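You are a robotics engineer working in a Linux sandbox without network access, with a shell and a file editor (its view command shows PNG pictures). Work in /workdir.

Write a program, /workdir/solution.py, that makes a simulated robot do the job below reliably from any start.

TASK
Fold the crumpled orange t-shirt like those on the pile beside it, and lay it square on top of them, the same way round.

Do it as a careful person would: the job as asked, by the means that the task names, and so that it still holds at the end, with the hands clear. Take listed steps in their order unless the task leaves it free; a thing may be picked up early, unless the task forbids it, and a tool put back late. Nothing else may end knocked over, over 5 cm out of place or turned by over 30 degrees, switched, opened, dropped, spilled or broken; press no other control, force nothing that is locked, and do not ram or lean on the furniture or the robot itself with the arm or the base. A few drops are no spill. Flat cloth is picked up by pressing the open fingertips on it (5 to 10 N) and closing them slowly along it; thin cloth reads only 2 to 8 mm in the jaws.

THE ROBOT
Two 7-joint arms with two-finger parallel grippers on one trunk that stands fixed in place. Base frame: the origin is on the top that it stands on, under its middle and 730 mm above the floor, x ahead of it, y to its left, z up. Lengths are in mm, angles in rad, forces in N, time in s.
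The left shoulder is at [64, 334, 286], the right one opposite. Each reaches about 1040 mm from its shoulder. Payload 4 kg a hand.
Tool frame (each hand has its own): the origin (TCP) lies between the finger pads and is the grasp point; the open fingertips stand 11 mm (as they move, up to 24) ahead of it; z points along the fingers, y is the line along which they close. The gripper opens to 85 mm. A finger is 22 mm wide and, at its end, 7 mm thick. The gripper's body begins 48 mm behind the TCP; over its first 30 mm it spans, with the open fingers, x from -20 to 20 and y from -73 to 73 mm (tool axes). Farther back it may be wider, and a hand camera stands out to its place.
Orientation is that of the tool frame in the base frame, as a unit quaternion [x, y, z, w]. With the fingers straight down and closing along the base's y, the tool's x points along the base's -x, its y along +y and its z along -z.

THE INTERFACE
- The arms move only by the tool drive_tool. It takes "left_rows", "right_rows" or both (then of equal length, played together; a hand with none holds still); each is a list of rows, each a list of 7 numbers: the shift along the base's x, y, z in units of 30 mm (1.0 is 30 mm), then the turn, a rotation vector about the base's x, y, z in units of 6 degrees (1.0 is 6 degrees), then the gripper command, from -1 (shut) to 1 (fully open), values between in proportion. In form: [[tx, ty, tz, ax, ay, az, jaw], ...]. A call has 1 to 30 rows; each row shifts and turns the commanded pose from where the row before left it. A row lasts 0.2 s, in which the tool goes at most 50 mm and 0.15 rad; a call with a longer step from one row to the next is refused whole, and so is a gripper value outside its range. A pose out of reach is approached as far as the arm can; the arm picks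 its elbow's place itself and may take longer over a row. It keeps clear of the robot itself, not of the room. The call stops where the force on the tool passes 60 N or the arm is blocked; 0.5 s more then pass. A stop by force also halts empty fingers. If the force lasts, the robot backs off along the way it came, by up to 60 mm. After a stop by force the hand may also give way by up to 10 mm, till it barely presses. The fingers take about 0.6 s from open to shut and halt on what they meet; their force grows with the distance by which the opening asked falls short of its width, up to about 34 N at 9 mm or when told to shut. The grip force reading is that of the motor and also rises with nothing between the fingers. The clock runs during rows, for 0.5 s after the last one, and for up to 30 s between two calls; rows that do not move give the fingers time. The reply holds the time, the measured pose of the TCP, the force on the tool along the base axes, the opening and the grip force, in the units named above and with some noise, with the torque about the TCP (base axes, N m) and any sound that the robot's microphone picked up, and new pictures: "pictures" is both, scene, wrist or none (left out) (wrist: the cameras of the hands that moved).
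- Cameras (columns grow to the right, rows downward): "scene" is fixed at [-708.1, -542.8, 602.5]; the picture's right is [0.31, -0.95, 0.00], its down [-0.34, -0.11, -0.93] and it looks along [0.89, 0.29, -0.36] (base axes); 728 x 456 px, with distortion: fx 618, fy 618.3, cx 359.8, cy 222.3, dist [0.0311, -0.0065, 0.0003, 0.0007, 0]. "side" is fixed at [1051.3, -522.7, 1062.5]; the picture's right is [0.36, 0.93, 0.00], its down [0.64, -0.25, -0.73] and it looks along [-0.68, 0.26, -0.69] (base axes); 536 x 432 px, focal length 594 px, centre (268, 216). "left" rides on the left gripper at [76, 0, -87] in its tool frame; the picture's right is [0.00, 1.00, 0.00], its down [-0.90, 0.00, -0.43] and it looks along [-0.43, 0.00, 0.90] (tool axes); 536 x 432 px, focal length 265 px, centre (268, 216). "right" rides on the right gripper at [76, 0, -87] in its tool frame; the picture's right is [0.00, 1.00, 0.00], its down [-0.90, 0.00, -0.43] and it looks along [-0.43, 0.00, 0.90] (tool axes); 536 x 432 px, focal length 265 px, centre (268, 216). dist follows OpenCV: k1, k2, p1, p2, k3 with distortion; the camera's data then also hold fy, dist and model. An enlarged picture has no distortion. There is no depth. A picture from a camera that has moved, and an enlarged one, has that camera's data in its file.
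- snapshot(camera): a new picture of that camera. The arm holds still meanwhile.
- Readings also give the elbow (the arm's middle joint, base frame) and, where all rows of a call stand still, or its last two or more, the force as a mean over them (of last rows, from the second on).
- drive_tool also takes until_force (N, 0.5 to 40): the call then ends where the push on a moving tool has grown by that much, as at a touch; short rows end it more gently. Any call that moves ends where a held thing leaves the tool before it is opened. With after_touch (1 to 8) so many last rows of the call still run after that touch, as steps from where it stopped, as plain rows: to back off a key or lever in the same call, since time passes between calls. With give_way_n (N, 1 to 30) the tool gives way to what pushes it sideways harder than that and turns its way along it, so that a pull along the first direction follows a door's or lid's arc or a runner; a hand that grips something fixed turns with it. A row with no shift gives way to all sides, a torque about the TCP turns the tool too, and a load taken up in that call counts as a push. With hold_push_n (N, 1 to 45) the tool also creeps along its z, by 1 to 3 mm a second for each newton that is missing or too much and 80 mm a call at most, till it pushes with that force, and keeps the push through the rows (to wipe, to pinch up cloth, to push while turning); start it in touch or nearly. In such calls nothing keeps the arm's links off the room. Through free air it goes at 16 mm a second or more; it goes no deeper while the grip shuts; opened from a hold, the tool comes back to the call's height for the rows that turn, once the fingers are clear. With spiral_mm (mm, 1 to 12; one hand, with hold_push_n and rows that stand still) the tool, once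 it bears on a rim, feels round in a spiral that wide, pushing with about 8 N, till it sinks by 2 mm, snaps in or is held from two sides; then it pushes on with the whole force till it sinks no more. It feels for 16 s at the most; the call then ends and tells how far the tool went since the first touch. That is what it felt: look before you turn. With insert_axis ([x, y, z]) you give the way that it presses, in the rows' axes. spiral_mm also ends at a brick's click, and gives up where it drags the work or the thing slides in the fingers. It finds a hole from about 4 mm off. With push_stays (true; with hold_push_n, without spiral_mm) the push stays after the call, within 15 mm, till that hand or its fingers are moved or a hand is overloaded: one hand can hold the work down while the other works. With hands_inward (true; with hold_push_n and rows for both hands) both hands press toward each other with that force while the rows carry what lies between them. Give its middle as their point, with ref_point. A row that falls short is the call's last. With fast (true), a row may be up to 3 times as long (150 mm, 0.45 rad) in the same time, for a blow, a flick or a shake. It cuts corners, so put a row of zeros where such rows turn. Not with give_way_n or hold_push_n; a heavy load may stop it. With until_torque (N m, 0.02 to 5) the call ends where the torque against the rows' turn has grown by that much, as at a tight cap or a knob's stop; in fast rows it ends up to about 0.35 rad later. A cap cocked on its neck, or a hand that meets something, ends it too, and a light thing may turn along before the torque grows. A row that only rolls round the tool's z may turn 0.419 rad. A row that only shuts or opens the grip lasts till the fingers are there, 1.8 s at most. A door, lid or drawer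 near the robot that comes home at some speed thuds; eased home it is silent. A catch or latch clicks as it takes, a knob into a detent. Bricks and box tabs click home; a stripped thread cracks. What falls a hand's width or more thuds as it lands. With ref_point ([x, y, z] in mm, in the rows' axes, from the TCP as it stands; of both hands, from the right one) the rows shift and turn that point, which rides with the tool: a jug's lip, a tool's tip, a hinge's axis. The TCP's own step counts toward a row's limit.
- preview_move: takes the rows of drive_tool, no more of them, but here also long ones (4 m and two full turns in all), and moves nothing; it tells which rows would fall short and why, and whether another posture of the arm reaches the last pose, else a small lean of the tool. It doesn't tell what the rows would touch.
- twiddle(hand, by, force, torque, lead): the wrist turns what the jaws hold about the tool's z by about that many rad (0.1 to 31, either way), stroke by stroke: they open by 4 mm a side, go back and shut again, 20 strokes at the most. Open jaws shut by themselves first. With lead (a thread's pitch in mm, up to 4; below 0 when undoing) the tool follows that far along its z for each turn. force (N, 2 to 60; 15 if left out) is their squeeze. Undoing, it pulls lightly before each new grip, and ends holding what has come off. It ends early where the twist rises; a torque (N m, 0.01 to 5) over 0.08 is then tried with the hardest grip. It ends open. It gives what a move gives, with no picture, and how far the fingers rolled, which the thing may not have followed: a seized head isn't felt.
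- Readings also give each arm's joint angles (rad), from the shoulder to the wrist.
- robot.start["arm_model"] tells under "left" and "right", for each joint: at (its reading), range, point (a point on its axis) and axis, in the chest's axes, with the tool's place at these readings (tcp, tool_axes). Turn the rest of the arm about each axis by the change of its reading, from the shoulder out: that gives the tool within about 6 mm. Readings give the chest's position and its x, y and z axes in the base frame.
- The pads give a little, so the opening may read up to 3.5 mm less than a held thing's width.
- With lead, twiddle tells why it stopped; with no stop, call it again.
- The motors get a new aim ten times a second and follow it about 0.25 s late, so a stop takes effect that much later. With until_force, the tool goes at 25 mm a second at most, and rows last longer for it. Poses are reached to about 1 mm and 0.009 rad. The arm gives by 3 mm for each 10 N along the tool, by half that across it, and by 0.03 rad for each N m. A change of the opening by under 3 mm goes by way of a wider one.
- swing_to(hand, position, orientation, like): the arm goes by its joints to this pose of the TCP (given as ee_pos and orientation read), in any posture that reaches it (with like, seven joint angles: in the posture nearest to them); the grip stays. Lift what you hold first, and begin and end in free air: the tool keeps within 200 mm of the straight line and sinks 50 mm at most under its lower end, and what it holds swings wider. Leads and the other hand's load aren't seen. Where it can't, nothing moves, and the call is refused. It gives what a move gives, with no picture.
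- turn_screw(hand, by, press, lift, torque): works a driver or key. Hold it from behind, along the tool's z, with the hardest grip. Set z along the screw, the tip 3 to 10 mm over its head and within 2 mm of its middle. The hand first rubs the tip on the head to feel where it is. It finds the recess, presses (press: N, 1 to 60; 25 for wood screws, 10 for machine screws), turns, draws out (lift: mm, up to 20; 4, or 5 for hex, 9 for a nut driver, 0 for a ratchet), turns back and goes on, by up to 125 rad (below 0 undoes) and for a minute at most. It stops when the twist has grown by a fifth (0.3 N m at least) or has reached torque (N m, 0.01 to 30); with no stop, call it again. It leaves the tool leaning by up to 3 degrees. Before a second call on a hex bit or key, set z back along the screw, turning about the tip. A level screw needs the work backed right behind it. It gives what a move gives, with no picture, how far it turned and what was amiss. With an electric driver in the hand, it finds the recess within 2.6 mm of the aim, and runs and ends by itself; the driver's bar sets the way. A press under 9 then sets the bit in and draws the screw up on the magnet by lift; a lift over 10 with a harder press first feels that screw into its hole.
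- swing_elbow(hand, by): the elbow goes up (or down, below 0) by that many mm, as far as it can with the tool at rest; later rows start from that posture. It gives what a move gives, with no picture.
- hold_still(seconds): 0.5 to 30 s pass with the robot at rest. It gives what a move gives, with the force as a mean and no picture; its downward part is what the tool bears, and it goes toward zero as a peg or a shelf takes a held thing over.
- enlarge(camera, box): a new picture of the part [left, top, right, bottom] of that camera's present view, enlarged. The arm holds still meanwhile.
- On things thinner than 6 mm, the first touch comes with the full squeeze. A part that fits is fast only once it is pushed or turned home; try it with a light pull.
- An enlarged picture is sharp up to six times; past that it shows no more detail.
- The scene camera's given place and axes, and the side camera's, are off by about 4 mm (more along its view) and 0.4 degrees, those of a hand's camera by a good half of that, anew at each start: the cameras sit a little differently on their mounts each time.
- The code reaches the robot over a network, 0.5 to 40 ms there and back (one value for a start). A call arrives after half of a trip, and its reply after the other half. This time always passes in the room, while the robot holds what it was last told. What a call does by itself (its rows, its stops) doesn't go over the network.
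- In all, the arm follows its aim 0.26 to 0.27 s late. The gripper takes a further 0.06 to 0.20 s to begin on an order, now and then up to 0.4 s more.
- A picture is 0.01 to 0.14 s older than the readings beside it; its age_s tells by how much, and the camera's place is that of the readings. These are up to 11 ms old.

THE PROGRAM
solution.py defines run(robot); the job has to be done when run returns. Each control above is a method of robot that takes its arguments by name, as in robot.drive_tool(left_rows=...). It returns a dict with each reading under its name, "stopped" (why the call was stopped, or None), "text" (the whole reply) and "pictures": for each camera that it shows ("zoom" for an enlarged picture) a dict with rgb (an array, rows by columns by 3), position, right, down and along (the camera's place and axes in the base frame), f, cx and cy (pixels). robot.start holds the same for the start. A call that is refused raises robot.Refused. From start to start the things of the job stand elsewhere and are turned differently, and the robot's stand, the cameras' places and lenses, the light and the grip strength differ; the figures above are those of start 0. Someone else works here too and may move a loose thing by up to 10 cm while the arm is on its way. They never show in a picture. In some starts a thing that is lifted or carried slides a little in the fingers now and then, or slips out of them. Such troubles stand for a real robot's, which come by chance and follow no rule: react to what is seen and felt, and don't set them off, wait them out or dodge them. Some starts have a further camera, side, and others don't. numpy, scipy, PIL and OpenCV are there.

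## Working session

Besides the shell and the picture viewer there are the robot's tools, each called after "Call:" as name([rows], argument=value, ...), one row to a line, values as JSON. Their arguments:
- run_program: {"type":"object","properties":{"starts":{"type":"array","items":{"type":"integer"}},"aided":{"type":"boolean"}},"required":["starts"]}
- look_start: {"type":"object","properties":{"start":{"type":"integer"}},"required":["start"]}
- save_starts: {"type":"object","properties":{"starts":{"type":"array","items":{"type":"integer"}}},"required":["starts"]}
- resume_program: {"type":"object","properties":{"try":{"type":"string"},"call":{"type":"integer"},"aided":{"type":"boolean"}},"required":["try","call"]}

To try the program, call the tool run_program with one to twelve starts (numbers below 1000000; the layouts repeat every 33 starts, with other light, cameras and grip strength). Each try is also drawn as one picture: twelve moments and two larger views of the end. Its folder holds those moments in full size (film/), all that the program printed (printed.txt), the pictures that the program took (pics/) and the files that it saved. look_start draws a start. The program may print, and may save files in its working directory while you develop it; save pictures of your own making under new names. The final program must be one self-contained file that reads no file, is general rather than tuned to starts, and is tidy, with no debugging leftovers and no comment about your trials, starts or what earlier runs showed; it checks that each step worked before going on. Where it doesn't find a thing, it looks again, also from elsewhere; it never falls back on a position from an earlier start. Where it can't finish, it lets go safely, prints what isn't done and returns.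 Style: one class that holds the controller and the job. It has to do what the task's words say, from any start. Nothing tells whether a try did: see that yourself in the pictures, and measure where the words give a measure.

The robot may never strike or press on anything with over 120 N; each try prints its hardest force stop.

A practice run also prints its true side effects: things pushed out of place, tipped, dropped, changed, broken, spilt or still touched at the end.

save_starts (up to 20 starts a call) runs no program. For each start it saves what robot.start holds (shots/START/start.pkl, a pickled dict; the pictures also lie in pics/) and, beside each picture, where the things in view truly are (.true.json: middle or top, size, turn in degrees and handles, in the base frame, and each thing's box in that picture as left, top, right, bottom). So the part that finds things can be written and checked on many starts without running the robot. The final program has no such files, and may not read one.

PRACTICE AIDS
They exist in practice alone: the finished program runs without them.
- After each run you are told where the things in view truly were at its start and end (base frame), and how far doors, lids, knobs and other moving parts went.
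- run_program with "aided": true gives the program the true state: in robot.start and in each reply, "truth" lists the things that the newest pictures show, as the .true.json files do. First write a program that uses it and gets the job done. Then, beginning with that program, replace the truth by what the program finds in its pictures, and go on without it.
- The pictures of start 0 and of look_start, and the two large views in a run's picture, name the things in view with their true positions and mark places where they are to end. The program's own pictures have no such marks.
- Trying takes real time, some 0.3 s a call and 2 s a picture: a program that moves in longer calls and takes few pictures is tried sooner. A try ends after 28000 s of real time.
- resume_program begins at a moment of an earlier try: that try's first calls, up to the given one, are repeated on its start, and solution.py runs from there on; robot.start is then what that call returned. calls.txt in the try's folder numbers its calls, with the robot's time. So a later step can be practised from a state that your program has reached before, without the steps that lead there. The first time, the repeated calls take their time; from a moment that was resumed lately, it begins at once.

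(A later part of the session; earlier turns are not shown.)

```bash
cd /workdir; cat src/b_sight.py src/c_motion.py
```

```text
# Places on the flat shirt are (across, along), along toward the collar, from the middle of the folded packet.
PACKET = np.array([107.0, 122.0])
OUTLINE = PACKET * [(1, -1), (1, 1), (-1, 1), (-1, -1), (1, -1)]
WORDS, FOLD = np.array([0.0, -79.0]), -134.0
SHOULDERS = np.array([(225, 20), (150, 69), (56, 114), (28, 102), (0, 98), (-28, 102), (-56, 114), (-150, 69), (-225, 20)], float)
SLEEVE = np.array([(171, -140), (172, -92), (216, -103), (270, -9), (150, 69)], float)
HALVED = np.vstack([[(170, -130), (215, -40)], SHOULDERS[1:-1], [(-215, -40), (-170, -130)]])
# The pairs of holds: a corner of the hem and the far sleeve's tip; both shoulders; both ends of a side's fold.
DIAGONAL_HOLDS = np.array([(140.0, -345.0), (-256.0, -16.0)])
SHOULDER_HOLDS = np.array([(140.0, 57.0), (-140.0, 57.0)])
SIDE_HOLDS = np.array([(106.0, -108.0), (106.0, 75.0)])
# The steps of a pair of hands that lays the cloth down: so far to the right of where its holds are to end,
# so high, and with the fingers tilted so far to the left. Going to and fro folds the hanging end under.
DIAGONAL_STEPS = np.array([(372, 400, 0), (65, 98, 0)], float)
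HALVING_STEPS = np.array([(140, 452, 0), (-40, 385, 0), (-202, 191, 0), (-10, 85, 0), (-10, 33, 0)], float)
SIDE_STEPS = np.array([(-50, 410, 0), (-243, 199, 0), (-130, 122, 0.6), (-65, 50, 0.6), (-5, 36, 0.6)])
# The ground that a shirt covers when one hand trails it, and that hand's way: to hand a corner over, or to put it down.
TRAIL = np.array([(0, -10), (70, 50), (80, 300), (0, 380), (-80, 300), (-70, 50)], float)
TRAIL_START, TRAIL_END, TRAIL_TWIST = (0.0, 0.0, 615.0), (0.0, 370.0, 310.0), 2.35
REST_START, REST_END = (0.0, -40.0, 440.0), (0.0, 370.0, 100.0)
CELL, TURNS = 2.5, np.arange(-np.pi, np.pi, 0.13)
LIES_OPEN, MOST_STEPS = 0.66, 30


def side_holds(side, holds=SIDE_HOLDS):
    return holds[::side] * (side, 1)


def moments(hands, holds, steps, turn=0.0):
    """For each step, each hand's place in the shirt's frame (across, along, z), its turn and its tilt."""
    angle = bearing(holds[1] - holds[0])
    left = heading(angle + np.pi / 2)
    return [{hand: (*hold - aside * left, z, angle - np.pi / 2 + turn + flip, tilt * left)
             for hand, hold, flip in zip(hands, holds, (np.pi, 0))} for aside, z, tilt in steps]


def grid(centre, reach, cell=CELL):
    steps = np.arange(-reach, reach + cell / 2, cell)
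    return np.stack(np.meshgrid(centre[0] + steps, centre[1] + steps, indexing="ij"), -1)


def sample(field, cells, points):
    """The values of a field over a grid at any points; zero outside the grid."""
    index = (points - cells[0, 0]) / (cells[1, 0, 0] - cells[0, 0, 0])
    return ndimage.map_coordinates(np.asarray(field, np.float32), np.moveaxis(index, -1, 0), order=1)


def project(picture, points):
    """The pixels at which a picture shows these points; far off for points behind the camera."""
    seen = (points - np.asarray(picture["position"])) @ np.array([picture["right"], picture["down"], picture["along"]]).T
    pixels = seen[..., :2] / np.maximum(seen[..., 2:], 1e-3) * picture["f"] + [picture["cx"], picture["cy"]]
    return np.clip(pixels, -1e4, 1e4).astype(np.float32)


def overhead(picture, image, cells, z):
    """An image of a picture's size, drawn on a level grid at height z."""
    return cv2.remap(image, project(picture, np.dstack([cells, np.full(cells.shape[:2], z)])), None, cv2.INTER_LINEAR)


def tints(picture):
    """For each pixel: log red over green, log green over blue, and log green."""
    logs = np.log(cv2.GaussianBlur(np.asarray(picture["rgb"], np.float32), (0, 0), 0.7) + 2)
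    return np.dstack([logs[..., 0] - logs[..., 1], logs[..., 1] - logs[..., 2], logs[..., 1]])


def materials(picture):
    """For each pixel, whether it shows orange cloth, bare wood, or something pale like the print."""
    red, yellow, light = np.moveaxis(tints(picture), -1, 0)
    orange = (red > 0.42) & (yellow > 0.3) & (light > 3.0)
    wood = (red <= 0.42) & (red + yellow > 0.26) & (light > 3.9)
    return np.dstack([orange, wood, (red < 0.36) & (light > 4.5)]).astype(np.float32)


def hidden(picture, centres, radii):
    """The pixels that these spheres cover."""
    mask = np.zeros(picture["rgb"].shape[:2], np.uint8)
    for centre, radius in zip(centres, radii):
        sight = centre - picture["position"]
        if sight @ picture["along"] > radius:
            rim = np.linalg.svd(sight[None])[2][1:]
            ring = centre + radius * heading(np.linspace(0, 2 * np.pi, 14)) @ rim
            cv2.fillConvexPoly(mask, project(picture, ring).astype(np.int32), 1)
    return mask > 0


def biggest(mask):
    labels, count = ndimage.label(mask)
    return labels == 1 + np.argmax(np.bincount(labels.ravel(), minlength=2)[1:]) if count else mask


def rim_points(line, spacing=8.0):
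    """Points along a line that runs anticlockwise round a shape, and the outward normal at each."""
    points, normals = [], []
    for a, b in zip(line, line[1:]):
        count = max(1, round(length(b - a) / spacing))
        points.append(blend(a, b, (np.arange(count) + 0.5) / count))
        normals.append(np.tile(heading(bearing(b - a) - np.pi / 2), (count, 1)))
    return np.vstack(points), np.vstack(normals)


def fit_outline(cells, field, line, angles):
    """The frame in which a line best follows the rim of a field (1 in, -1 out), and how well."""
    points, normals = rim_points(line)
    middle, cell = points.mean(0), cells[1, 0, 0] - cells[0, 0, 0]
    field = np.asarray(field, np.float32)

    def probes(gap):
        return np.vstack([points - gap * normals, points + gap * normals]) - middle

    signs = np.repeat([0.5, -0.5], len(points)) / len(points)
    rough = cv2.GaussianBlur(field, (0, 0), 7 / cell)[::2, ::2]
    half, tries = int(length(probes(11)).max() / cell / 2) + 2, []
    padded = np.pad(rough, half)
    for angle in angles:
        stamp = np.zeros((2 * half + 1, 2 * half + 1), np.float32)
        np.add.at(stamp, tuple(np.round(placed(probes(11), (0, 0, angle)) / cell / 2 + half).astype(int).T), signs)
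        _, score, _, (column, row) = cv2.minMaxLoc(cv2.matchTemplate(padded, stamp, cv2.TM_CCORR))
        tries.append((score, *cells[2 * row, 2 * column], angle))
    fine, pairs = cv2.GaussianBlur(field, (0, 0), 3.5 / cell), probes(7)
    first = np.array(max(tries)[1:])
    best = optimize.minimize(lambda guess: -signs @ sample(fine, cells, placed(pairs, guess)), first,
                             method="Nelder-Mead", options={"initial_simplex": first + np.eye(4, 3) * [5, 5, 0.04], "xatol": 0.01})
    known = sample(np.abs(field), cells, placed(pairs, best.x)).mean()
    return np.array([*placed([-middle], best.x)[0], wrap(best.x[2])]), -best.fun / max(known, 0.75)


def find_print(cells, printed):
    """The shirt's frame by its print, a ring round a dot above a line of words, and how well that shows."""
    radius = length(grid((0, 0), 40))
    rings = ((radius < 11) | (np.abs(radius - 27) < 5)).astype(np.float32)
    rings -= rings.mean()
    match = cv2.filter2D(printed.astype(np.float32), -1, rings) / (rings * rings).sum()
    emblem = cells[match >= 0.9 * match.max()].mean(0)
    words = cells[printed & (np.abs(length(cells - emblem) - 72) < 32)]
    if len(words) < 30:
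        return np.array([*emblem, 0]), 0.0
    along = np.linalg.svd(words - words.mean(0), full_matrices=False)[2][1]
    angle = bearing(along * np.sign(along @ (emblem - words.mean(0))))
    return np.array([*placed([-WORDS], (*words.mean(0), angle))[0], angle]), match.max()


def crossing(eyes, points):
    """Where the lines from the eyes through the points come closest."""
    rays = (points - eyes) / length(points - eyes)[:, None]
    across = np.eye(3) - rays[:, :, None] * rays[:, None]
    return np.linalg.solve(across.sum(0), (across @ eyes[..., None]).sum(0))[:, 0]


def extent(points, across):
    """The least and the greatest 'along' of the points in a narrow band."""
    along = points[np.abs(points[:, 0] - across) < 8, 1]
    return along.min(initial=0), along.max(initial=0)


def is_halved(cells, field, frame):
    """Whether the cloth, in the frame of its print, reaches from a straight fold below the words to the collar."""
    probes = list(itertools.product((-75, 0, 75), (FOLD - 32, FOLD + 32, 67, 157)))
    return (sample(field, cells, placed(probes, frame)) * np.tile((-1, 1, 1, -1), 3)).min() > -0.5


def tip_hold(points, tip, inset):
    """A place just inside a tip of the cloth, and the direction in which that tip points."""
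    outward = bearing(heading(bearing(tip - points.mean(0))) + heading(bearing(tip - points[length(points - tip) < 45].mean(0))))
    return tip - inset * heading(outward), outward


def own_fingers(picture):
    """The pixels in which a hand's camera may show that hand."""
    rows, columns = np.indices(picture["rgb"].shape[:2])
    aside, low = np.abs(columns - picture["cx"]) / picture["f"], (rows - picture["cy"]) / picture["f"]
    return (low > 0.58) | ((low > 0.12) & (aside > 0.33))


def layers(picture, cells, z):
    """Which cells of a level grid at height z show cloth, wood and something pale."""
    return np.moveaxis(overhead(picture, picture["materials"], cells, z) > 0.5, -1, 0)


def cloth_map(pictures, cells, z):
    """The cells with cloth on them, those that are bare, and those with print."""
    orange, wood, pale = np.stack([layers(picture, cells, z) for picture in pictures], 1)
    cloth = ndimage.binary_opening(orange.any(0) & ~wood.any(0))
    holes = ndimage.binary_fill_holes(ndimage.binary_closing(cloth, iterations=2))
    printed = ndimage.binary_erosion(holes, iterations=3) & (pale & ~orange).any(0)
    return holes, wood.any(0) & ~holes, printed


def table_map(pictures, cells, things=False, breadth=20.0):
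    """The table: the hull of the even, bright wood that reaches out so broadly from under the robot and round the things on it."""
    under = (np.abs(cells[..., 0] - 70) < 80) & (np.abs(cells[..., 1]) < 280)
    votes, things = np.zeros(under.shape), depth_inside(things | under, 5.0) > -30
    for picture in pictures:
        wood, light = layers(picture, cells, 0)[1], overhead(picture, picture["light"], cells, 0)
        sure = wood & (under | ndimage.binary_erosion(votes > 0, iterations=8))
        if sure.sum() > 150:
            bright = light > np.median(light[sure]) - 0.45
            even = ndimage.morphological_gradient(light, 3) < 0.13
            top = ndimage.binary_opening(wood & even & bright, iterations=2)
            labels = ndimage.label(top | things)[0]
            top &= labels == 1 + np.argmax(np.bincount(labels[sure], minlength=2)[1:])
            votes += ndimage.binary_dilation(top, iterations=2) - 1.5 * (wood & ~bright)
    wood = ndimage.binary_opening(votes > 0, iterations=2)
    broad = biggest(depth_inside(wood | things, 5.0) > breadth / 2)
    seen = np.argwhere(wood & (depth_inside(broad, 5.0) > -0.75 * breadth) | under)
    return cv2.fillConvexPoly(np.zeros(under.shape, np.uint8), cv2.convexHull(seen[:, ::-1].astype(np.int32)), 1) > 0


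def depth_inside(mask, cell):
    return cell * (ndimage.distance_transform_edt(mask) - ndimage.distance_transform_edt(~mask))


def covering(polygon, spacing=45.0):
    """Points round a polygon and all over it."""
    inner = grid(polygon.mean(0), 400, spacing).reshape(-1, 2)
    within = [cv2.pointPolygonTest(polygon.astype(np.float32), tuple(point), True) > spacing / 2 for point in inner]
    return np.vstack([polygon, rim_points(np.vstack([polygon, polygon[:1]]), 1.5 * spacing)[0], inner[within]])


def beyond(points, frame, half):
    """How far points lie outside a rectangle."""
    excess = np.abs(local(points, frame)) - half
    return length(np.maximum(excess, 0)) + np.minimum(excess.max(-1), 0)


class ShirtFolder:
    """Each step raises a RuntimeError where it does not go as planned; the job then goes on from a new look."""

    def __init__(self, robot):
        self.robot, self.reply = robot, dict(robot.start)
        self.pose, self.jaw, self.rows = {}, {}, {}
        self.take_bearings()
        self.area, self.table = grid((300, 0), 900, 5.0), None
        self.pile, self.pile_top = None, 60.0
        self.shirt, self.corner, self.known, self.halved = None, None, None, None
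        self.state, self.spreads, self.lays, self.failed = "loose", 0, 0, False
        self.pictures, self.openings, self.halvings = [], {}, {}

    # ---- moving ----

    def call(self, name, **arguments):
        reply = getattr(self.robot, name)(**arguments)
        self.reply.update(reply)
        return reply

    def measured(self, hand):
        point = np.array(self.reply[hand + "_ee_pos"], float)
        turn = Rotation.from_quat(self.reply[hand + "_orientation"])
        z = turn.apply([0, 0, 1])
        lean = np.arccos(np.clip(-z[2], -1, 1)) * heading(bearing(z))
        x = (Rotation.from_rotvec([-lean[1], lean[0], 0]) * turn).apply([1, 0, 0])
        outward = azimuth(hand, point - HAND_LENGTH * z)
        return np.array([*point, outward + wrap(bearing(x) - outward), *lean])

    def take_bearings(self):
        """Drop the queued rows, and go on from where the hands and the fingers really are."""
        for hand in HANDS:
            width = min(float(self.reply[hand + "_width"]), 85.0)
            self.pose[hand], self.jaw[hand], self.rows[hand] = self.measured(hand), width * (width > 12), []

    def queue(self, ways, pace=48.0, ramp=1):
        """Add rows that follow the ways at up to pace mm a row, easing in and out over ramp rows."""
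        turn = 0.14 if pace < 50 else 0.25
        effort = 1e-6
        for hand, way in ways.items():
            outward = azimuth(hand, way[:, :3] - HAND_LENGTH * tool_axes(way)[2])
            way[1:, 3] = np.clip(way[:, 3], outward - 2.9, outward + 2.9)[1:]
            turns = rotation(way)
            effort = np.maximum.reduce([effort + np.zeros(len(way) - 1), length(np.diff(way[:, :3], axis=0)) / pace,
                                        (turns[1:] * turns[:-1].inv()).magnitude() / turn, np.abs(np.diff(outward)) / 0.25])
        spent = np.concatenate([[0], np.cumsum(effort)])
        for count in itertools.count(1):
            rank = np.arange(1, count + 1)
            speeds = np.minimum(1, np.minimum(rank, rank[::-1]) / (ramp + 1))
            if speeds.sum() >= spent[-1]:
                break
        for mark in np.cumsum(speeds) * spent[-1] / speeds.sum():
            self.step({hand: np.array([np.interp(mark, spent, part) for part in way.T]) for hand, way in ways.items()})

    def step(self, poses=None):
        """Add one row that ends at these poses; the other hands stand still."""
        for hand in HANDS:
            before, after = self.pose[hand], (poses or {}).get(hand, self.pose[hand])
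            turn = (rotation(after) * rotation(before).inv()).as_rotvec(degrees=True)
            self.rows[hand].append([*map(float, (after - before)[:3] / 30), *map(float, turn / 6), self.jaw[hand] / 42.5 - 1])
            self.pose[hand] = after

    def send(self, hands=HANDS, **options):
        """Play these hands' queued rows, and make sure that they got there."""
        rows, self.rows = self.rows, {hand: [] for hand in HANDS}
        count = len(rows["left"])
        for part in np.array_split(np.arange(count), 1 + count // 21) if count else ():
            batch = {hand + "_rows": [rows[hand][index] for index in part] for hand in hands}
            steps = np.concatenate(list(batch.values()))
            fast = length(steps[:, :3]).max() > 1.65 or length(steps[:, 3:6]).max() > 1.42
            reply = self.call("drive_tool", **batch, **(options if part[-1] == count - 1 else {}), **({"fast": True} if fast else {}))
            if reply["stopped"]:
                raise RuntimeError(reply["stopped"])
        if "hold_push_n" in options:
            self.pose.update({hand: self.measured(hand) for hand in hands})
        if max(length(self.measured(hand)[:3] - self.pose[hand][:3]) for hand in HANDS) > 25:
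            raise RuntimeError("an arm fell short of its aim")

    def travel(self, goals, pace=90.0, ramp=1):
        """Queue a way round the robot's own parts; where both hands cannot go at once, they take turns."""
        ends, turns = {**self.pose, **goals}, ORDERS if len(goals) == 2 else ()
        options = [[goals], *([{first: ends[first]}, {second: ends[second]}] for first, second in turns),
                   *([{second: self.aside(second)}, {first: ends[first]}, {second: ends[second]}] for first, second in turns)]
        spare, legs, enough = -np.inf, [], min(20, clearance(self.pose) - 5, clearance(ends) - 5)
        for option in options:
            poses, tried = self.pose, []
            for leg in option:
                ways = {hand: swung(hand, poses[hand], end) for hand, end in leg.items()}
                tried.append(cleared(poses, ways, self.slack, self.pile_top + 70))
                poses = {**poses, **leg}
            spare, legs = max((spare, legs), (min(least for _, least in tried), [ways for ways, _ in tried]), key=lambda plan: plan[0])
            if spare >= enough:
                break
        if spare < min(-20, clearance(self.pose) - 10):
            raise RuntimeError("there is no free way for the arms")
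        for ways in legs:
            self.queue(ways, pace, ramp)

    def shift(self, hands, offset, pace=48.0):
        self.queue({hand: np.array([self.pose[hand], self.pose[hand] + [*offset, 0, 0, 0]]) for hand in hands}, pace, 0)

    def follow(self, hand, points, yaw, pace=48.0, ramp=1):
        """Queue a way along points, on which the hand turns to this yaw."""
        points = np.vstack([self.pose[hand][:3], points])
        points = ndimage.zoom(points, (24 / len(points), 1), order=1)
        way = led(hand, points, self.pose[hand], posed(hand, points[-1, :2], points[-1, 2], yaw), np.linspace(0, 1, len(points)))
        self.queue(cleared(self.pose, {hand: way}, self.slack)[0], pace, ramp)

    def swing(self, hand, pose):
        """Go by the joints to a pose, and arrive with the elbow up; where that is refused, stay."""
        wrist, side = pose[:3] - HAND_LENGTH * tool_axes(pose)[2], -np.sign(SHOULDER[hand][1])
        _, upper, fore = elbow_angles(length(wrist[:2] - SHOULDER[hand][:2]), wrist[2] - SHOULDER[hand][2])
        turn = azimuth(hand, wrist)
        like = [side * turn, np.pi / 2 - upper, 0, upper - fore, 0, fore + np.pi / 2 - length(pose[4:]), side * (pose[3] - turn)]
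        with contextlib.suppress(self.robot.Refused):
            self.call("swing_to", hand=hand, position=pose[:3].tolist(), orientation=rotation(pose).as_quat().tolist(),
                      like=[float(angle) for angle in like])
            self.pose[hand] = self.measured(hand)

    def straighten(self):
        """Bring elbows that have wandered back up, since the ways are planned for that posture."""
        for hand in HANDS:
            pose = self.pose[hand]
            if self.jaw[hand] and pose[2] > 250 and abs(self.reply[hand + "_joint angles"][2]) > 0.7:
                self.swing(hand, pose)
            if length(arm_shape(hand, pose)[0][1] - self.reply[hand + "_elbow"]) > 100:
                with contextlib.suppress(self.robot.Refused):
                    self.call("swing_elbow", hand=hand, by=300)

    @staticmethod
    def aside(hand):
        return outlook(hand, 0.25 * np.sign(SHOULDER[hand][1]), 450.0, 0.3, 520.0)
```

```bash
cd /workdir; cat src/dev_log.py; cat dev/e14.py; cat dev/e16.py; cat dev/seq.py; cat dev/ed.py
```

```text
import time as _time, sys as _sys, traceback as _tb
_LOG = []


def note(*a):
    with np.printoptions(precision=2, suppress=True, linewidth=220):
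        print(*a, file=_LOG[0], flush=True)


def _logged(name):
    f = globals()[name]

    def g(*a, **k):
        r = f(*a, **k); note('  >', name, r); return r
    globals()[name] = g


for _n in ('find_print', 'fit_outline', 'tip_hold', 'crossing'): _logged(_n)


class DevMixin:
    def __init__(self, robot):
        self._t0 = _time.time(); self._n = 0; _LOG[:] = [open('log.txt', 'w')]; self.stage = 'start'; self._cpu = _time.process_time()
        super().__init__(robot)

    def call(self, name, **k):
        cpu = _time.process_time() - self._cpu
        try: r = super().call(name, **k)
        except Exception as e: note('REFUSED', name, e); raise
        self._n += 1
        if name in ('snapshot', 'enlarge'):
            note(f'#{self._n} {name} {k}')
        else:
            n = len(k.get('left_rows', k.get('right_rows', [])))
            note(f"#{self._n} [{_time.time()-self._t0:.0f} t={r.get('t')} cpu {cpu:.1f}] {name} n={n}", {a: b for a, b in k.items() if 'rows' not in a and name == 'drive_tool'})
            for h in HANDS:
                if h + '_ee_pos' in r:
                    m = self.measured(h)
                    note(f"     {h[0]} {m[:3].round()} {m[3:].round(2)} err {(m-self.pose[h])[:3].round(1)} {np.degrees((rotation(m)*rotation(self.pose[h]).inv()).magnitude()):.1f} F{r[h+'_wrist_force']} w{r[h+'_width']} g{r[h+'_grasp_force']} q{np.round(r[h+'_joint angles'],2)} E{length(arm_shape(h, m)[0][1] - r[h+'_elbow']):.0f}")
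            for l in r['text'].split('\n'):
                if not l.startswith(('t:', 'left_', 'right_', 'chest', 'left joints', 'right joints')) and l: note('     !', l[:300])
        for t in r.get('truth', []):
            if 'crew' in t['name']:
                self.truth = t; note('     TRUTH', {a: b for a, b in t.items() if a not in ('name', 'box')})
            elif t['centre'][2] > 45: self.true_pile = t
        self._cpu = _time.process_time()
        return r

    def true_points(self, frame):
        if not hasattr(self, 'truth'): return ''
        return 'abcdn ' + str(local(np.array(self.truth['own_corners'] + [self.truth['neck']], float)[:, :2], frame).round().tolist())

    def shot(self, tag, cams=False):
        note('SHOT', tag, self._n)
        if cams:
            for cam in ('scene', 'side'):
                if cam in self.robot.start['pictures']: self.call('snapshot', camera=cam)

    def shirt_map(self, centre, reach, z=6.0):
        r = super().shirt_map(centre, reach, z); who = _sys._getframe(1).f_code.co_name
        if who != 'survey':
            self.shot('trail' if who == 'spread' else 'after ' + self.stage, who == 'advance' and self.stage in ('halve', 'lay_on_pile'))
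            f, m = find_print(r[0], r[3] & ndimage.binary_dilation(r[1], iterations=8))
            if m > .2:
                p = local(r[0][r[1]], f)
                note('  extents', [np.round(extent(p, x)).tolist() for x in (-150, -90, 0, 90, 150)], 'widths', [np.round(extent(p[:, ::-1], x)).tolist() for x in (-100, -40, 20, 70)], self.true_points(f))
                if z > 40: note('  END print', local(f[:2], self.pile).round(), round(wrap(f[2] - self.pile[2]), 2), 'out', self.off_pile(r[0][r[1]]).max().round(), self.true_points(self.pile))
        return r

    def check_unmoved(self, grips):
        self.shot('hover ' + self.stage); super().check_unmoved(grips)

    def plan(self):
        t = _time.process_time(); super().plan()
        note('pile', self.pile, round(self.pile_top, 1), getattr(self, 'true_pile', None)); note('plans', round(_time.process_time() - t, 1), self.halvings, self.openings)

    def follow_pile(self):
        self.shot('hang ' + self.stage); cells = grid(self.pile[:2], 300); cloth, bare, _ = cloth_map(self.pictures, cells, self.pile_top - 8); band = np.abs(self.off_pile(cells) + 20) < 10
        if self.stage == 'lay_on_pile':
            f, m = fit_outline(cells, cloth * 1.0 - bare, OUTLINE, self.pile[2] + np.array([-0.1, 0, 0.1])); note('  pile fit', f - self.pile)
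        r = super().follow_pile(); note('  pile band', bare[band].mean().round(3), cloth[band].mean().round(2), r); return r

    def drape(self, ways, *a):
        s = self.slack(ways); note("  drape", list(ways), [w[-1, [0, 1, 3]].round(1).tolist() for w in ways.values()], 'least margin', s.min().round(), 'at', np.unravel_index(s.argmin(), s.shape), 'lean', max(length(w[:, 4:]).max() for w in ways.values()).round(2))
        super().drape(ways, *a)

    def advance(self):
        try: return super().advance()
        except (RuntimeError, self.robot.Refused) as e:
            note('TROUBLE', e); self.troubles = getattr(self, 'troubles', 0) + 1; self.shot('trouble', True); raise


def _staged(name):
    def g(self, *a, **k):
        self.stage = name; note('STAGE', name, [x for x in a if np.size(x) < 4]); self.stages = getattr(self, 'stages', []) + [name]
        return getattr(ShirtFolder, name)(self, *a, **k)
    setattr(DevMixin, name, g)


for _n in ('put_down', 'pick_up', 'spread', 'halve', 'lay_on_pile'): _staged(_n)


def _smoothed(self, ways):
    r = ShirtFolder.smoothed(self, ways); s = self.slack(r)
    note('    option', list(ways), [w[0, [0, 1, 3]].round(1).tolist() for w in r.values()], '->', [w[-1, [0, 1, 3]].round(1).tolist() for w in r.values()], round(self.carry_cost(ways)), round(self.carry_cost(r)), s.min().round(), list(map(int, np.unravel_index(s.argmin(), s.shape))))
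    return r


DevMixin.smoothed = _smoothed


class Dev(DevMixin, ShirtFolder):
    def go(self):
        try: self.run()
        except KeyboardInterrupt: pass
        except Exception as e: note(_tb.format_exc()); print('ENDED', repr(e)[:150])
        print(getattr(self, 'stages', None))

    def advance(self):
        if _time.time() - self._t0 > 2400 and self.stage != 'lay_on_pile': raise KeyboardInterrupt
        return super().advance()

    def lay_on_pile(self, *a):
        if _time.time() - self._t0 > 2700: raise KeyboardInterrupt
        DevMixin.lay_on_pile(self, *a)

    def pick_up(self, *a):
        if _time.time() - self._t0 > 2400: raise KeyboardInterrupt
        DevMixin.pick_up(self, *a)


def run(robot):
    Dev(robot).go()


KEYS = @KEYS@
PLAN = ['none', 'none', 'near', 'near', 'fold', 'drop', 'spread top', 'halve left', 'halve right', 'lay_on_pile left', 'lay_on_pile right', 'lobe']
_tip_hold = tip_hold


class Dev(DevMixin, ShirtFolder):
    def go(self):
        key = np.array([*self.robot.start['left_ee_pos'], *self.robot.start['right_ee_pos']], float)
        self.variant = PLAN[int(np.argmin(length(np.array(KEYS) - key)))]; print(self.variant); note('VARIANT', self.variant)
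        try: self.run()
        except KeyboardInterrupt: pass
        except Exception as e: note(_tb.format_exc()); print('ENDED', repr(e)[:150])
        print(getattr(self, 'stages', None))

    def advance(self):
        if _time.time() - self._t0 > 3700: raise KeyboardInterrupt
        return super().advance()

    def lay_on_pile(self, *a):
        if self.variant == 'done': raise KeyboardInterrupt
        DevMixin.lay_on_pile(self, *a)

    def pick_up(self, cells, cloth, field, printed, face):
        if self.variant in ('fold', 'lobe'):
            p = cells[cloth]; toward = bearing(cells[printed].mean(0) - self.shirt) + (-0.4 if self.variant == 'fold' else -1.4)
            self.corner = p[np.argmax(p @ heading(toward))]; self.variant = 'done'
        DevMixin.pick_up(self, cells, cloth, field, printed, face)

    def refold(self, options, *a):
        if self.variant == 'near' and self.stage == 'lay_on_pile': options = [o for o in options if o[2][0, 0] < 0]
        super().refold(options, *a)

    def let_go(self, hand):
        self.variant = 'done'; note('FORCED SLIP', hand)
        self.jaw[hand] = 25.0; self.step(); self.step(); self.step(); self.send()

    def spread(self, top):
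        self.top = top
        DevMixin.spread(self, top)

    def check_hold(self, *hands):
        stage, _, who = self.variant.partition(' ')
        if self.variant == 'drop': self.let_go(hands[0])
        elif stage == self.stage and len(hands) == 2: self.let_go({'top': self.top, 'hem': OTHER[self.top]}.get(who, who))
        super().check_hold(*hands)


def run(robot):
    Dev(robot).go()
"""seq.py RUNS [cols scale]: the chain of states with the picks; text and a sheet."""
import sys,re; sys.path.insert(0,'dev')
from st import *
tiles=[]; cols=int(sys.argv[2]) if len(sys.argv)>2 else 8; sc=float(sys.argv[3]) if len(sys.argv)>3 else 2.8; R=330
for run in [r for g in sys.argv[1].split(',') for r in natural('runs/'+g)]:
    groups={}
    for f in sorted(glob.glob(run+'/pics/*.png')):
        if '/000_' not in f and ('left' in f[-10:] or 'right' in f[-10:]): groups.setdefault(f.split('/')[-1].split('_')[0],[]).append(f)
    wr=[groups[k] for k in sorted(groups,key=int)]; k=-1; tr=None; items=[]; cur=None; P={}; stage=''; W={}
    for l in open(run+'/log.txt'):
        if 'TRUTH {' in l: tr=eval(l[l.index('{'):])
        m=re.match(r'     ([lr]) \[(.*?)\].* w(\S+) g',l)
        if m: P[m[1]]=np.array(m[2].split(),float); W[m[1]]=float(m[3])
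        if l.startswith('#') and 'pictures' in l: k+=1
        if l.startswith('SHOT after'): cur=dict(files=wr[k],tr=tr,tag=l[11:].rsplit(' ',1)[0],fits=[],picks=[],text=''); items.append(cur)
        if cur is None: continue
        if '> fit_outline' in l: cur['fits'].append(float(re.findall(r'float64\((.*?)\)',l)[-1]))
        if '> tip_hold' in l and stage=='pick_up': cur['picks'].append(np.array(re.search(r'array\(\[(.*?)\]',l)[1].split(','),float))
        def held():
            C=np.array(tr['own_corners']+[tr['neck']]); o=[]
            for h in 'lr':
                if 1.2<W[h]<12: d=np.linalg.norm(C-P[h],axis=1); o.append('%s:%s%d w%.0f'%(h.upper(),'abcdn'[d.argmin()],d.min(),W[h]))
            return ' '.join(o)
        if l.startswith('STAGE'): stage=l.split()[1]; cur['text']+=' '+stage+(' '+l.rsplit(',',1)[1].strip(' ]\n') if stage=='halve' else '')
        if l.startswith('SHOT trail'):
            C=np.array(tr['own_corners']+[tr['neck']]); h=min('lr',key=lambda h:W[h]); d=np.linalg.norm(C-P[h],axis=1)
            cur['text']+=' [%s far %s%d]'%(held(),'abcdn'[d.argmax()],d.max())
        if l.startswith('SHOT hang'): cur['text']+=' {%s}'%held()
        if l.startswith('TROUBLE'): cur['text']+=' !'+l[8:30].strip()
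    print('==',run,re.findall('VARIANT (.*)',open(run+'/log.txt').read()))
    for i,it in enumerate(items):
        tr=it['tr']; print(' %2d %-8s open %.2f'%(i,it['tag'],tr['lies_open']),' '.join('%.2f'%x for x in it['fits'][:3]).ljust(15),it['text'])
        if i==0: continue
        cx,cy=tr['centre'][:2]; x0,y0=cx+R,cy+R; a=top(it['files'],x0=x0,x1=cx-R,y0=y0,y1=cy-R,sc=sc,z=6); px=lambda p:(int((y0-p[1])/sc),int((x0-p[0])/sc))
        for n,p in zip('abcdn',tr['own_corners']+[tr['neck']]):
            q=px(p); cv2.circle(a,q,2,(0,255,255),-1); cv2.putText(a,n,(q[0]+3,q[1]-3),0,.45,(0,255,255),1)
        for p in it['picks']: cv2.circle(a,px(p),6,(255,0,255),2)
        cv2.putText(a,'%s.%d %s'%(run[14:],i,it['tag']),(4,16),0,.5,(0,255,0),1); tiles.append(a)
sheet(tiles,cols)
import glob
def sub(a, b, files=None):
    """Replace a by b in the one source file that has it."""
    hits=[p for p in (files or sorted(glob.glob('/workdir/src/*.py'))) if a in open(p).read()]
    assert len(hits)==1, (hits,a)
    s=open(hits[0]).read(); assert s.count(a)==1,(s.count(a),a); open(hits[0],'w').write(s.replace(a,b))
```

```bash
cd /workdir; python3 dev/seq.py '025_*' 9 3.2; for n in 182 238; do echo == $n; grep -n "TROUBLE\|STAGE\|FORCED\|REFUSED" runs/025_start$n/log.txt | cut -c1-200 | head -40; done
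```

```text
== runs/025_start172 ['none']
  0 start    open 0.20 0.42 0.59 0.61   pick_up spread [R:d27 w3 far b467] {L:b62 w2 R:d26 w3}
  1 spread   open 0.62 0.79             halve -2.1 ]) !the fingers do not get
  2 halve    open 0.63 0.83             halve -2.2 ]) {L:c84 w4 R:n139 w4}
  3 halve    open 0.46 0.41             lay_on_pile {L:d200 w6 R:a60 w6}
  4 lay_on_pile open 0.28                 
== runs/025_start173 ['fold']
  0 start    open 0.20 0.42 0.59 0.61   pick_up spread [R:b150 w3 far d310] put_down
  1 put_down open 0.30 0.45 0.72 0.63   pick_up spread [R:d17 w6 far b403] {L:b78 w6 R:d16 w6} [L:b84 w6 far d438]
  2 spread   open 0.49 0.71             halve -3.  ]) {L:c134 w3 R:d117 w3}
  3 halve    open 0.48                 
== runs/025_start176 ['drop']
  0 start    open 0.20 0.42 0.59 0.57   pick_up spread !the cloth slipped out
  1 spread   open 0.20 0.49 0.60 0.62   pick_up spread [R:d20 w6 far b440] {L:b51 w2 R:d20 w5} [L:b53 w2 far d484]
  2 spread   open 0.63 0.87             halve -1.92]) {L:c141 w4 R:d114 w4}
  3 halve    open 0.45                 
== runs/025_start178 ['spread top']
  0 start    open 0.20 0.50 0.58 0.58   pick_up spread [R:d30 w3 far b473] !the cloth slipped out spread [L:b52 w2 far n410] {L:b50 w2 R:n67 w6} [R:n69 w6 far b462] spread [R:n69 w6 far a337] put_down
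  1 put_down open 0.36 0.45 0.54 0.65   pick_up spread [R:a72 w2 far c417] {L:c38 w4 R:a69 w2} [L:c38 w4 far a471] spread [L:c40 w4 far a419] {L:c41 w4 R:a31 w4}
  2 spread   open 0.62 0.84 0.57 0.86   pick_up spread [R:d28 w3 far b409] {L:b50 w3 R:d29 w3} [L:b50 w3 far d457] spread [L:b54 w3 far d426] {L:b42 w3 R:d41 w4}
  3 spread   open 0.56 0.56 0.89 0.59   pick_up spread [R:d138 w3 far b339] put_down
  4 put_down open 0.33 0.42 0.51 0.55   pick_up spread [R:b130 w4 far n442] {L:n61 w3 R:b136 w3}
  5 spread   open 0.42 0.59 0.76 0.60   pick_up spread [R:c49 w4 far a352] put_down
  6 put_down open 0.33 0.62 0.52 0.59   pick_up spread [R:a28 w3 far c416] {L:c66 w6 R:a29 w3}
  7 spread   open 0.50 0.49 0.47 0.74   pick_up spread [R:c28 w7 far a365] put_down
  8 put_down open 0.27 0.42 0.53 0.55   pick_up spread [R:d44 w2 far b362] put_down
  9 put_down open 0.32 0.45 0.52 0.54   pick_up spread [R:b31 w3 far d384] {L:n73 w6 R:b54 w3} [L:n72 w6 far b415]
== runs/025_start182 ['halve left']
  0 start    open 0.20 0.44 0.60 0.60   pick_up spread [R:d29 w3 far b506] {L:b52 w2 R:d28 w3}
  1 spread   open 0.58 0.81             halve 2.57]) !the cloth slipped out spread !an arm fell short of i put_down
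  2 put_down open 0.35 0.65 0.53 0.64   pick_up spread [R:a73 w3 far n420] {L:n79 w7 R:a80 w3}
  3 spread   open 0.35 0.40 0.61 0.79   pick_up spread [R:b29 w2 far n445] {L:n124 w2 R:b29 w2} [L:n106 w2 far b475] spread !an arm fell short of i
  4 spread   open 0.46                  !the shirt is not where
  5 spread   open 0.46                  !the shirt is not where
  6 spread   open 0.46                  !the shirt is not where
  7 spread   open 0.46                  !the shirt is not where !the shirt is not to be
  8 spread   open 0.46 0.26 0.30 0.30   pick_up !stopped in row 14 (rig
  9 pick_up  open 0.46 0.40 0.48 0.52   pick_up !an arm fell short of i
 10 pick_up  open 0.46 0.40 0.68 0.51   pick_up !the fingers do not get
 11 pick_up  open 0.46 0.39 0.65 0.54   pick_up !stopped in row 4 (righ
 12 pick_up  open 0.46 0.40 0.67 0.54   pick_up !stopped in row 6 (left
 13 pick_up  open 0.46 0.40 0.66 0.55   pick_up !stopped in row 4 (righ
 14 pick_up  open 0.46 0.40 0.67 0.53   pick_up !the fingers do not get
 15 pick_up  open 0.46 0.40 0.66 0.54   pick_up !stopped in row 4 (righ
 16 pick_up  open 0.46 0.40 0.67 0.55   pick_up !stopped in row 4 (righ
 17 pick_up  open 0.46 0.40 0.67 0.54   pick_up !the fingers do not get
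 18 pick_up  open 0.46 0.40 0.67 0.55   pick_up !the fingers do not get
 19 pick_up  open 0.46 0.39 0.66 0.55   pick_up !the fingers do not get
 20 pick_up  open 0.46 0.41 0.67 0.53   pick_up !stopped in row 4 (righ
 21 pick_up  open 0.46 0.40 0.67 0.55   pick_up !the fingers do not get
 22 pick_up  open 0.46 0.39 0.66 0.54   pick_up !the fingers do not get
 23 pick_up  open 0.46 0.40 0.66 0.55   pick_up !the fingers do not get
== runs/025_start183 ['halve right']
  0 start    open 0.20 0.42 0.60 0.61   pick_up spread [R:d27 w5 far b479] {L:b38 w2 R:d26 w5}
  1 spread   open 0.64 0.90 0.77        halve -2.68]) !the cloth slipped out spread [L:c151 w4 far a442] {L:c124 w4 R:a38 w5} [R:a38 w5 far n457]
  2 spread   open 0.48 0.67 0.47 0.67   pick_up spread [R:d30 w5 far b389] {L:b43 w3 R:d32 w4}
  3 spread   open 0.58 0.50 0.71 0.60   pick_up spread [R:b52 w4 far d384] {L:d44 w4 R:b55 w4} [L:d46 w4 far b466] spread !an arm fell short of i spread [L:d48 w3 far b438] {L:d43 w3 R:b27 w3} [R:b30 w3 far n462] spread [R:b40 w3 far d501] {L:d82 w4 R:b35 w3}
  4 spread   open 0.54 0.60 0.69 0.64   pick_up spread [R:n69 w4 far b357] put_down
  5 put_down open 0.31 0.44 0.51 0.52   pick_up spread [R:a82 w3 far c375] put_down
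  6 put_down open 0.31 0.62 0.61 0.46   pick_up spread [R:c43 w4 far a341] put_down
  7 put_down open 0.28 0.52 0.56 0.65   pick_up spread [R:a50 w4 far c395] {L:c37 w5 R:a52 w4}
  8 spread   open 0.46 0.64 0.61 0.88   pick_up spread [R:d27 w4 far b460] {L:b33 w5 R:d26 w4} [L:b34 w5 far d502]
  9 spread   open 0.64 0.90             halve -2.74]) {L:c140 w4 R:d133 w4}
 10 halve    open 0.46                 
== runs/025_start185 ['lay_on_pile right']
  0 start    open 0.20 0.42 0.60 0.61   pick_up spread [R:d20 w4 far b480] {L:b41 w2 R:d18 w4}
  1 spread   open 0.64 0.90             halve -2.91]) {L:c141 w4 R:d135 w4}
  2 halve    open 0.45                  lay_on_pile !the cloth slipped out spread [L:d196 w5 far c320] put_down
  3 put_down open 0.26 0.46 0.51 0.62   pick_up spread [R:c22 w4 far d389] {L:d31 w4 R:c23 w4}
  4 spread   open 0.36 0.54 0.55 0.61   pick_up spread [R:a36 w4 far c350] put_down
  5 put_down open 0.27 0.47 0.46 0.53   pick_up spread [R:c38 w5 far a420] {L:a44 w4 R:c47 w4}
  6 spread   open 0.53 0.70 0.61 0.87   pick_up spread [L:d27 w4 far b474] {L:d27 w4 R:b28 w2} [R:b29 w2 far d481] spread [R:b32 w2 far d422] {L:d35 w4 R:b28 w2}
  7 spread   open 0.43 0.49 0.79 0.62   pick_up spread [R:d50 w3 far c395] {L:c40 w4 R:d49 w3} [L:c40 w4 far a501] spread !an arm fell short of i spread [L:c40 w4 far d423] {L:c41 w4 R:d35 w6} [R:d36 w5 far c471] spread [R:d37 w5 far c336] put_down
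  8 put_down open 0.24 0.53 0.53 0.54   pick_up spread [R:c73 w4 far a410] {L:a32 w5 R:c71 w4} [L:a32 w5 far n421] spread !an arm fell short of i spread [L:a33 w4 far c353] put_down
== runs/025_start186 ['lobe']
  0 start    open 0.20 0.42 0.61 0.61   pick_up spread [R:b145 w4 far d317] put_down
  1 put_down open 0.35 0.57 0.62 0.87   pick_up spread [R:d27 w3 far b420] {L:b66 w3 R:d27 w3} [L:b71 w3 far d471] spread !an arm fell short of i spread [L:b76 w3 far d448] {L:b67 w3 R:d36 w4} [R:d35 w4 far c479] spread [R:d37 w3 far b439] {L:b33 w3 R:d36 w3}
  2 spread   open 0.65 0.90             halve -2.72]) {L:n142 w5 R:d133 w4}
  3 halve    open 0.45                 
== runs/025_start188 ['lay_on_pile left']
  0 start    open 0.21 0.43 0.55 0.58   pick_up spread [L:d25 w4 far b485] {L:d23 w4 R:b25 w2}
  1 spread   open 0.67 0.89             halve -0.36]) {L:d140 w3 R:c142 w4}
  2 halve    open 0.45                  lay_on_pile !the cloth slipped out spread [R:a77 w6 far c315] put_down
  3 put_down open 0.26 0.52 0.63 0.60   pick_up spread [R:c24 w5 far a475] {L:a38 w3 R:c25 w4}
  4 spread   open 0.65 0.90 0.51 0.51   pick_up spread [R:d65 w4 far b396] {L:b24 w3 R:d66 w4} [L:b22 w3 far d481] spread [L:b26 w3 far d412] {L:b23 w3 R:n103 w4}
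  5 spread   open 0.53 0.49 0.52 0.50   pick_up spread [R:n128 w4 far a356] put_down
  6 put_down open 0.35 0.55 0.66 0.52   pick_up spread [R:a26 w5 far n331] put_down
  7 put_down open 0.31 0.45 0.69 0.49   pick_up spread [R:c56 w4 far a347] put_down
  8 put_down open 0.29 0.66 0.61 0.47   pick_up spread [R:d93 w4 far b365] put_down
  9 put_down open 0.30 0.72 0.52 0.55   pick_up spread [R:c61 w6 far a335] put_down
 10 put_down open 0.30 0.54 0.48 0.53   pick_up spread [R:d85 w6 far b385] {L:b39 w2 R:d89 w6}
 11 spread   open 0.50 0.63 0.85 0.59   pick_up spread [L:b7 w2 far n404] {L:b4 w2 R:n44 w4} [R:n44 w4 far b481] spread [R:n40 w4 far b371] put_down
 12 put_down open 0.36 0.48 0.53 0.56   pick_up spread [R:a92 w5 far d346] put_down
== runs/025_start205 ['none']
  0 start    open 0.20 0.41 0.59 0.61   pick_up spread [R:d29 w3 far b472] {L:b39 w2 R:d28 w3}
  1 spread   open 0.64 0.82             halve -2.1 ]) !the fingers do not get
  2 halve    open 0.62 0.81             halve -2.19]) {L:c73 w3 R:d135 w3}
  3 halve    open 0.46 0.43             lay_on_pile {L:d103 w6 R:a40 w6}
  4 lay_on_pile open 0.29                 
== runs/025_start238 ['near']
  0 start    open 0.20 0.42 0.59 0.60   pick_up !an arm fell short of i
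  1 pick_up  open 0.20 0.42 0.60 0.60   pick_up !an arm fell short of i
  2 pick_up  open 0.20 0.43 0.58 0.61   pick_up !an arm fell short of i
  3 pick_up  open 0.20 0.42 0.58 0.61   pick_up !an arm fell short of i
  4 pick_up  open 0.20 0.42 0.59 0.61   pick_up !an arm fell short of i
  5 pick_up  open 0.20 0.42 0.59 0.60   pick_up spread [R:d32 w2 far b483] {L:b38 w2 R:d35 w2}
  6 spread   open 0.66 0.84             halve -2.08]) !an arm fell short of i
  7 halve    open 0.65 0.85             halve -2.19]) {L:c113 w3 R:d138 w4} !an arm fell short of i
  8 halve    open 0.46 0.41             lay_on_pile {L:d203 w6 R:a44 w6}
  9 lay_on_pile open 0.29                  lay_on_pile !there is no free way f
 10 lay_on_pile open 0.29                 
== runs/025_start271 ['near']
  0 start    open 0.20 0.42 0.58 0.60   pick_up !an arm fell short of i
  1 pick_up  open 0.20 0.42 0.59 0.59   pick_up spread [R:d37 w2 far b463] {L:b32 w2 R:d38 w2}
  2 spread   open 0.64 0.76             halve -2.05]) !the fingers do not get
  3 halve    open 0.64 0.77             halve -2.17]) {L:c87 w3 R:d136 w3}
  4 halve    open 0.45 0.40             lay_on_pile {L:d133 w4 R:a43 w5} !an arm fell short of i spread [L:d152 w4 far c330] put_down
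  5 put_down open 0.30 0.63 0.85 0.60   pick_up spread [L:c28 w3 far a445] {L:c30 w3 R:a31 w4}
  6 spread   open 0.59 0.74 0.56 0.91   pick_up spread [L:d35 w4 far b407] {L:d29 w4 R:b96 w3} [R:b92 w3 far d437] spread [R:b85 w3 far d395] {L:d94 w4 R:b92 w2}
  7 spread   open 0.65 0.67 0.75 0.55   pick_up spread [L:d80 w4 far c331] put_down
  8 put_down open 0.34 0.45 0.63 0.54   pick_up spread [L:c24 w5 far a437] {L:c24 w5 R:a38 w5}
  9 spread   open 0.68 0.85 0.54 0.89   pick_up spread [L:d37 w3 far b409] {L:d36 w3 R:b54 w2} [R:b52 w2 far d453] spread [R:b52 w2 far n390] {L:n89 w5 R:b56 w2}
 10 spread   open 0.53 0.49 0.68 0.66   pick_up spread [L:n32 w4 far b377] {L:n32 w4 R:b35 w2} [R:b35 w2 far n380] spread [R:b34 w2 far d442] {L:d36 w4 R:b29 w2}
== 182
49:STAGE pick_up [1]
71:STAGE spread ['right']
129:STAGE halve [array([304.06,  53.71,   2.57])]
151:FORCED SLIP left
156:TROUBLE the cloth slipped out of the fingers
170:STAGE spread ['right']
184:TROUBLE an arm fell short of its aim
198:STAGE put_down ['right']
223:STAGE pick_up [1]
244:STAGE spread ['right']
311:STAGE pick_up [-1]
328:STAGE spread ['right']
386:STAGE spread ['left']
392:TROUBLE an arm fell short of its aim
421:TROUBLE the shirt is not where it was
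497:TROUBLE the shirt is not where it was
564:TROUBLE the shirt is not where it was
636:TROUBLE the shirt is not where it was
695:TROUBLE the shirt is not to be seen
764:STAGE pick_up [-1]
774:TROUBLE stopped in row 14 (right hand): the force on the tool passed its limit at 65 N (the readings are from after the stop); the commanded pose is now the measured one
815:STAGE pick_up [-1]
824:TROUBLE an arm fell short of its aim
865:STAGE pick_up [-1]
909:TROUBLE the fingers do not get hold of the cloth
939:STAGE pick_up [-1]
954:TROUBLE stopped in row 4 (right hand): the force on the tool passed its limit at 60 N (the readings are from after the stop); the commanded pose is now the measured one
984:STAGE pick_up [-1]
1035:TROUBLE stopped in row 6 (left hand): the force on the tool passed its limit at 64 N (the readings are from after the stop); the commanded pose is now the measured one
1070:STAGE pick_up [-1]
1085:TROUBLE stopped in row 4 (right hand): the force on the tool passed its limit at 60 N (the readings are from after the stop); the commanded pose is now the measured one
1115:STAGE pick_up [-1]
1159:TROUBLE the fingers do not get hold of the cloth
1189:STAGE pick_up [-1]
1204:TROUBLE stopped in row 4 (right hand): the force on the tool passed its limit at 60 N (the readings are from after the stop); the commanded pose is now the measured one
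1234:STAGE pick_up [-1]
1249:TROUBLE stopped in row 4 (right hand): the force on the tool passed its limit at 60 N (the readings are from after the stop); the commanded pose is now the measured one
1279:STAGE pick_up [-1]
1323:TROUBLE the fingers do not get hold of the cloth
1353:STAGE pick_up [-1]
== 238
90:STAGE pick_up [1]
105:TROUBLE an arm fell short of its aim
131:STAGE pick_up [1]
145:TROUBLE an arm fell short of its aim
171:STAGE pick_up [1]
185:TROUBLE an arm fell short of its aim
211:STAGE pick_up [1]
225:TROUBLE an arm fell short of its aim
255:STAGE pick_up [1]
269:TROUBLE an arm fell short of its aim
299:STAGE pick_up [1]
321:STAGE spread ['right']
367:STAGE halve [array([ 281.52, -206.52,   -2.08])]
404:TROUBLE an arm fell short of its aim
435:STAGE halve [array([ 261.85, -202.5 ,   -2.19])]
477:TROUBLE an arm fell short of its aim
515:STAGE lay_on_pile [array([277.17,  84.75,  -2.56]), 0.0]
584:STAGE lay_on_pile [array([-112.44,  201.  ,   -1.69]), np.float64(71.2535142401509)]
591:TROUBLE there is no free way for the arms
```

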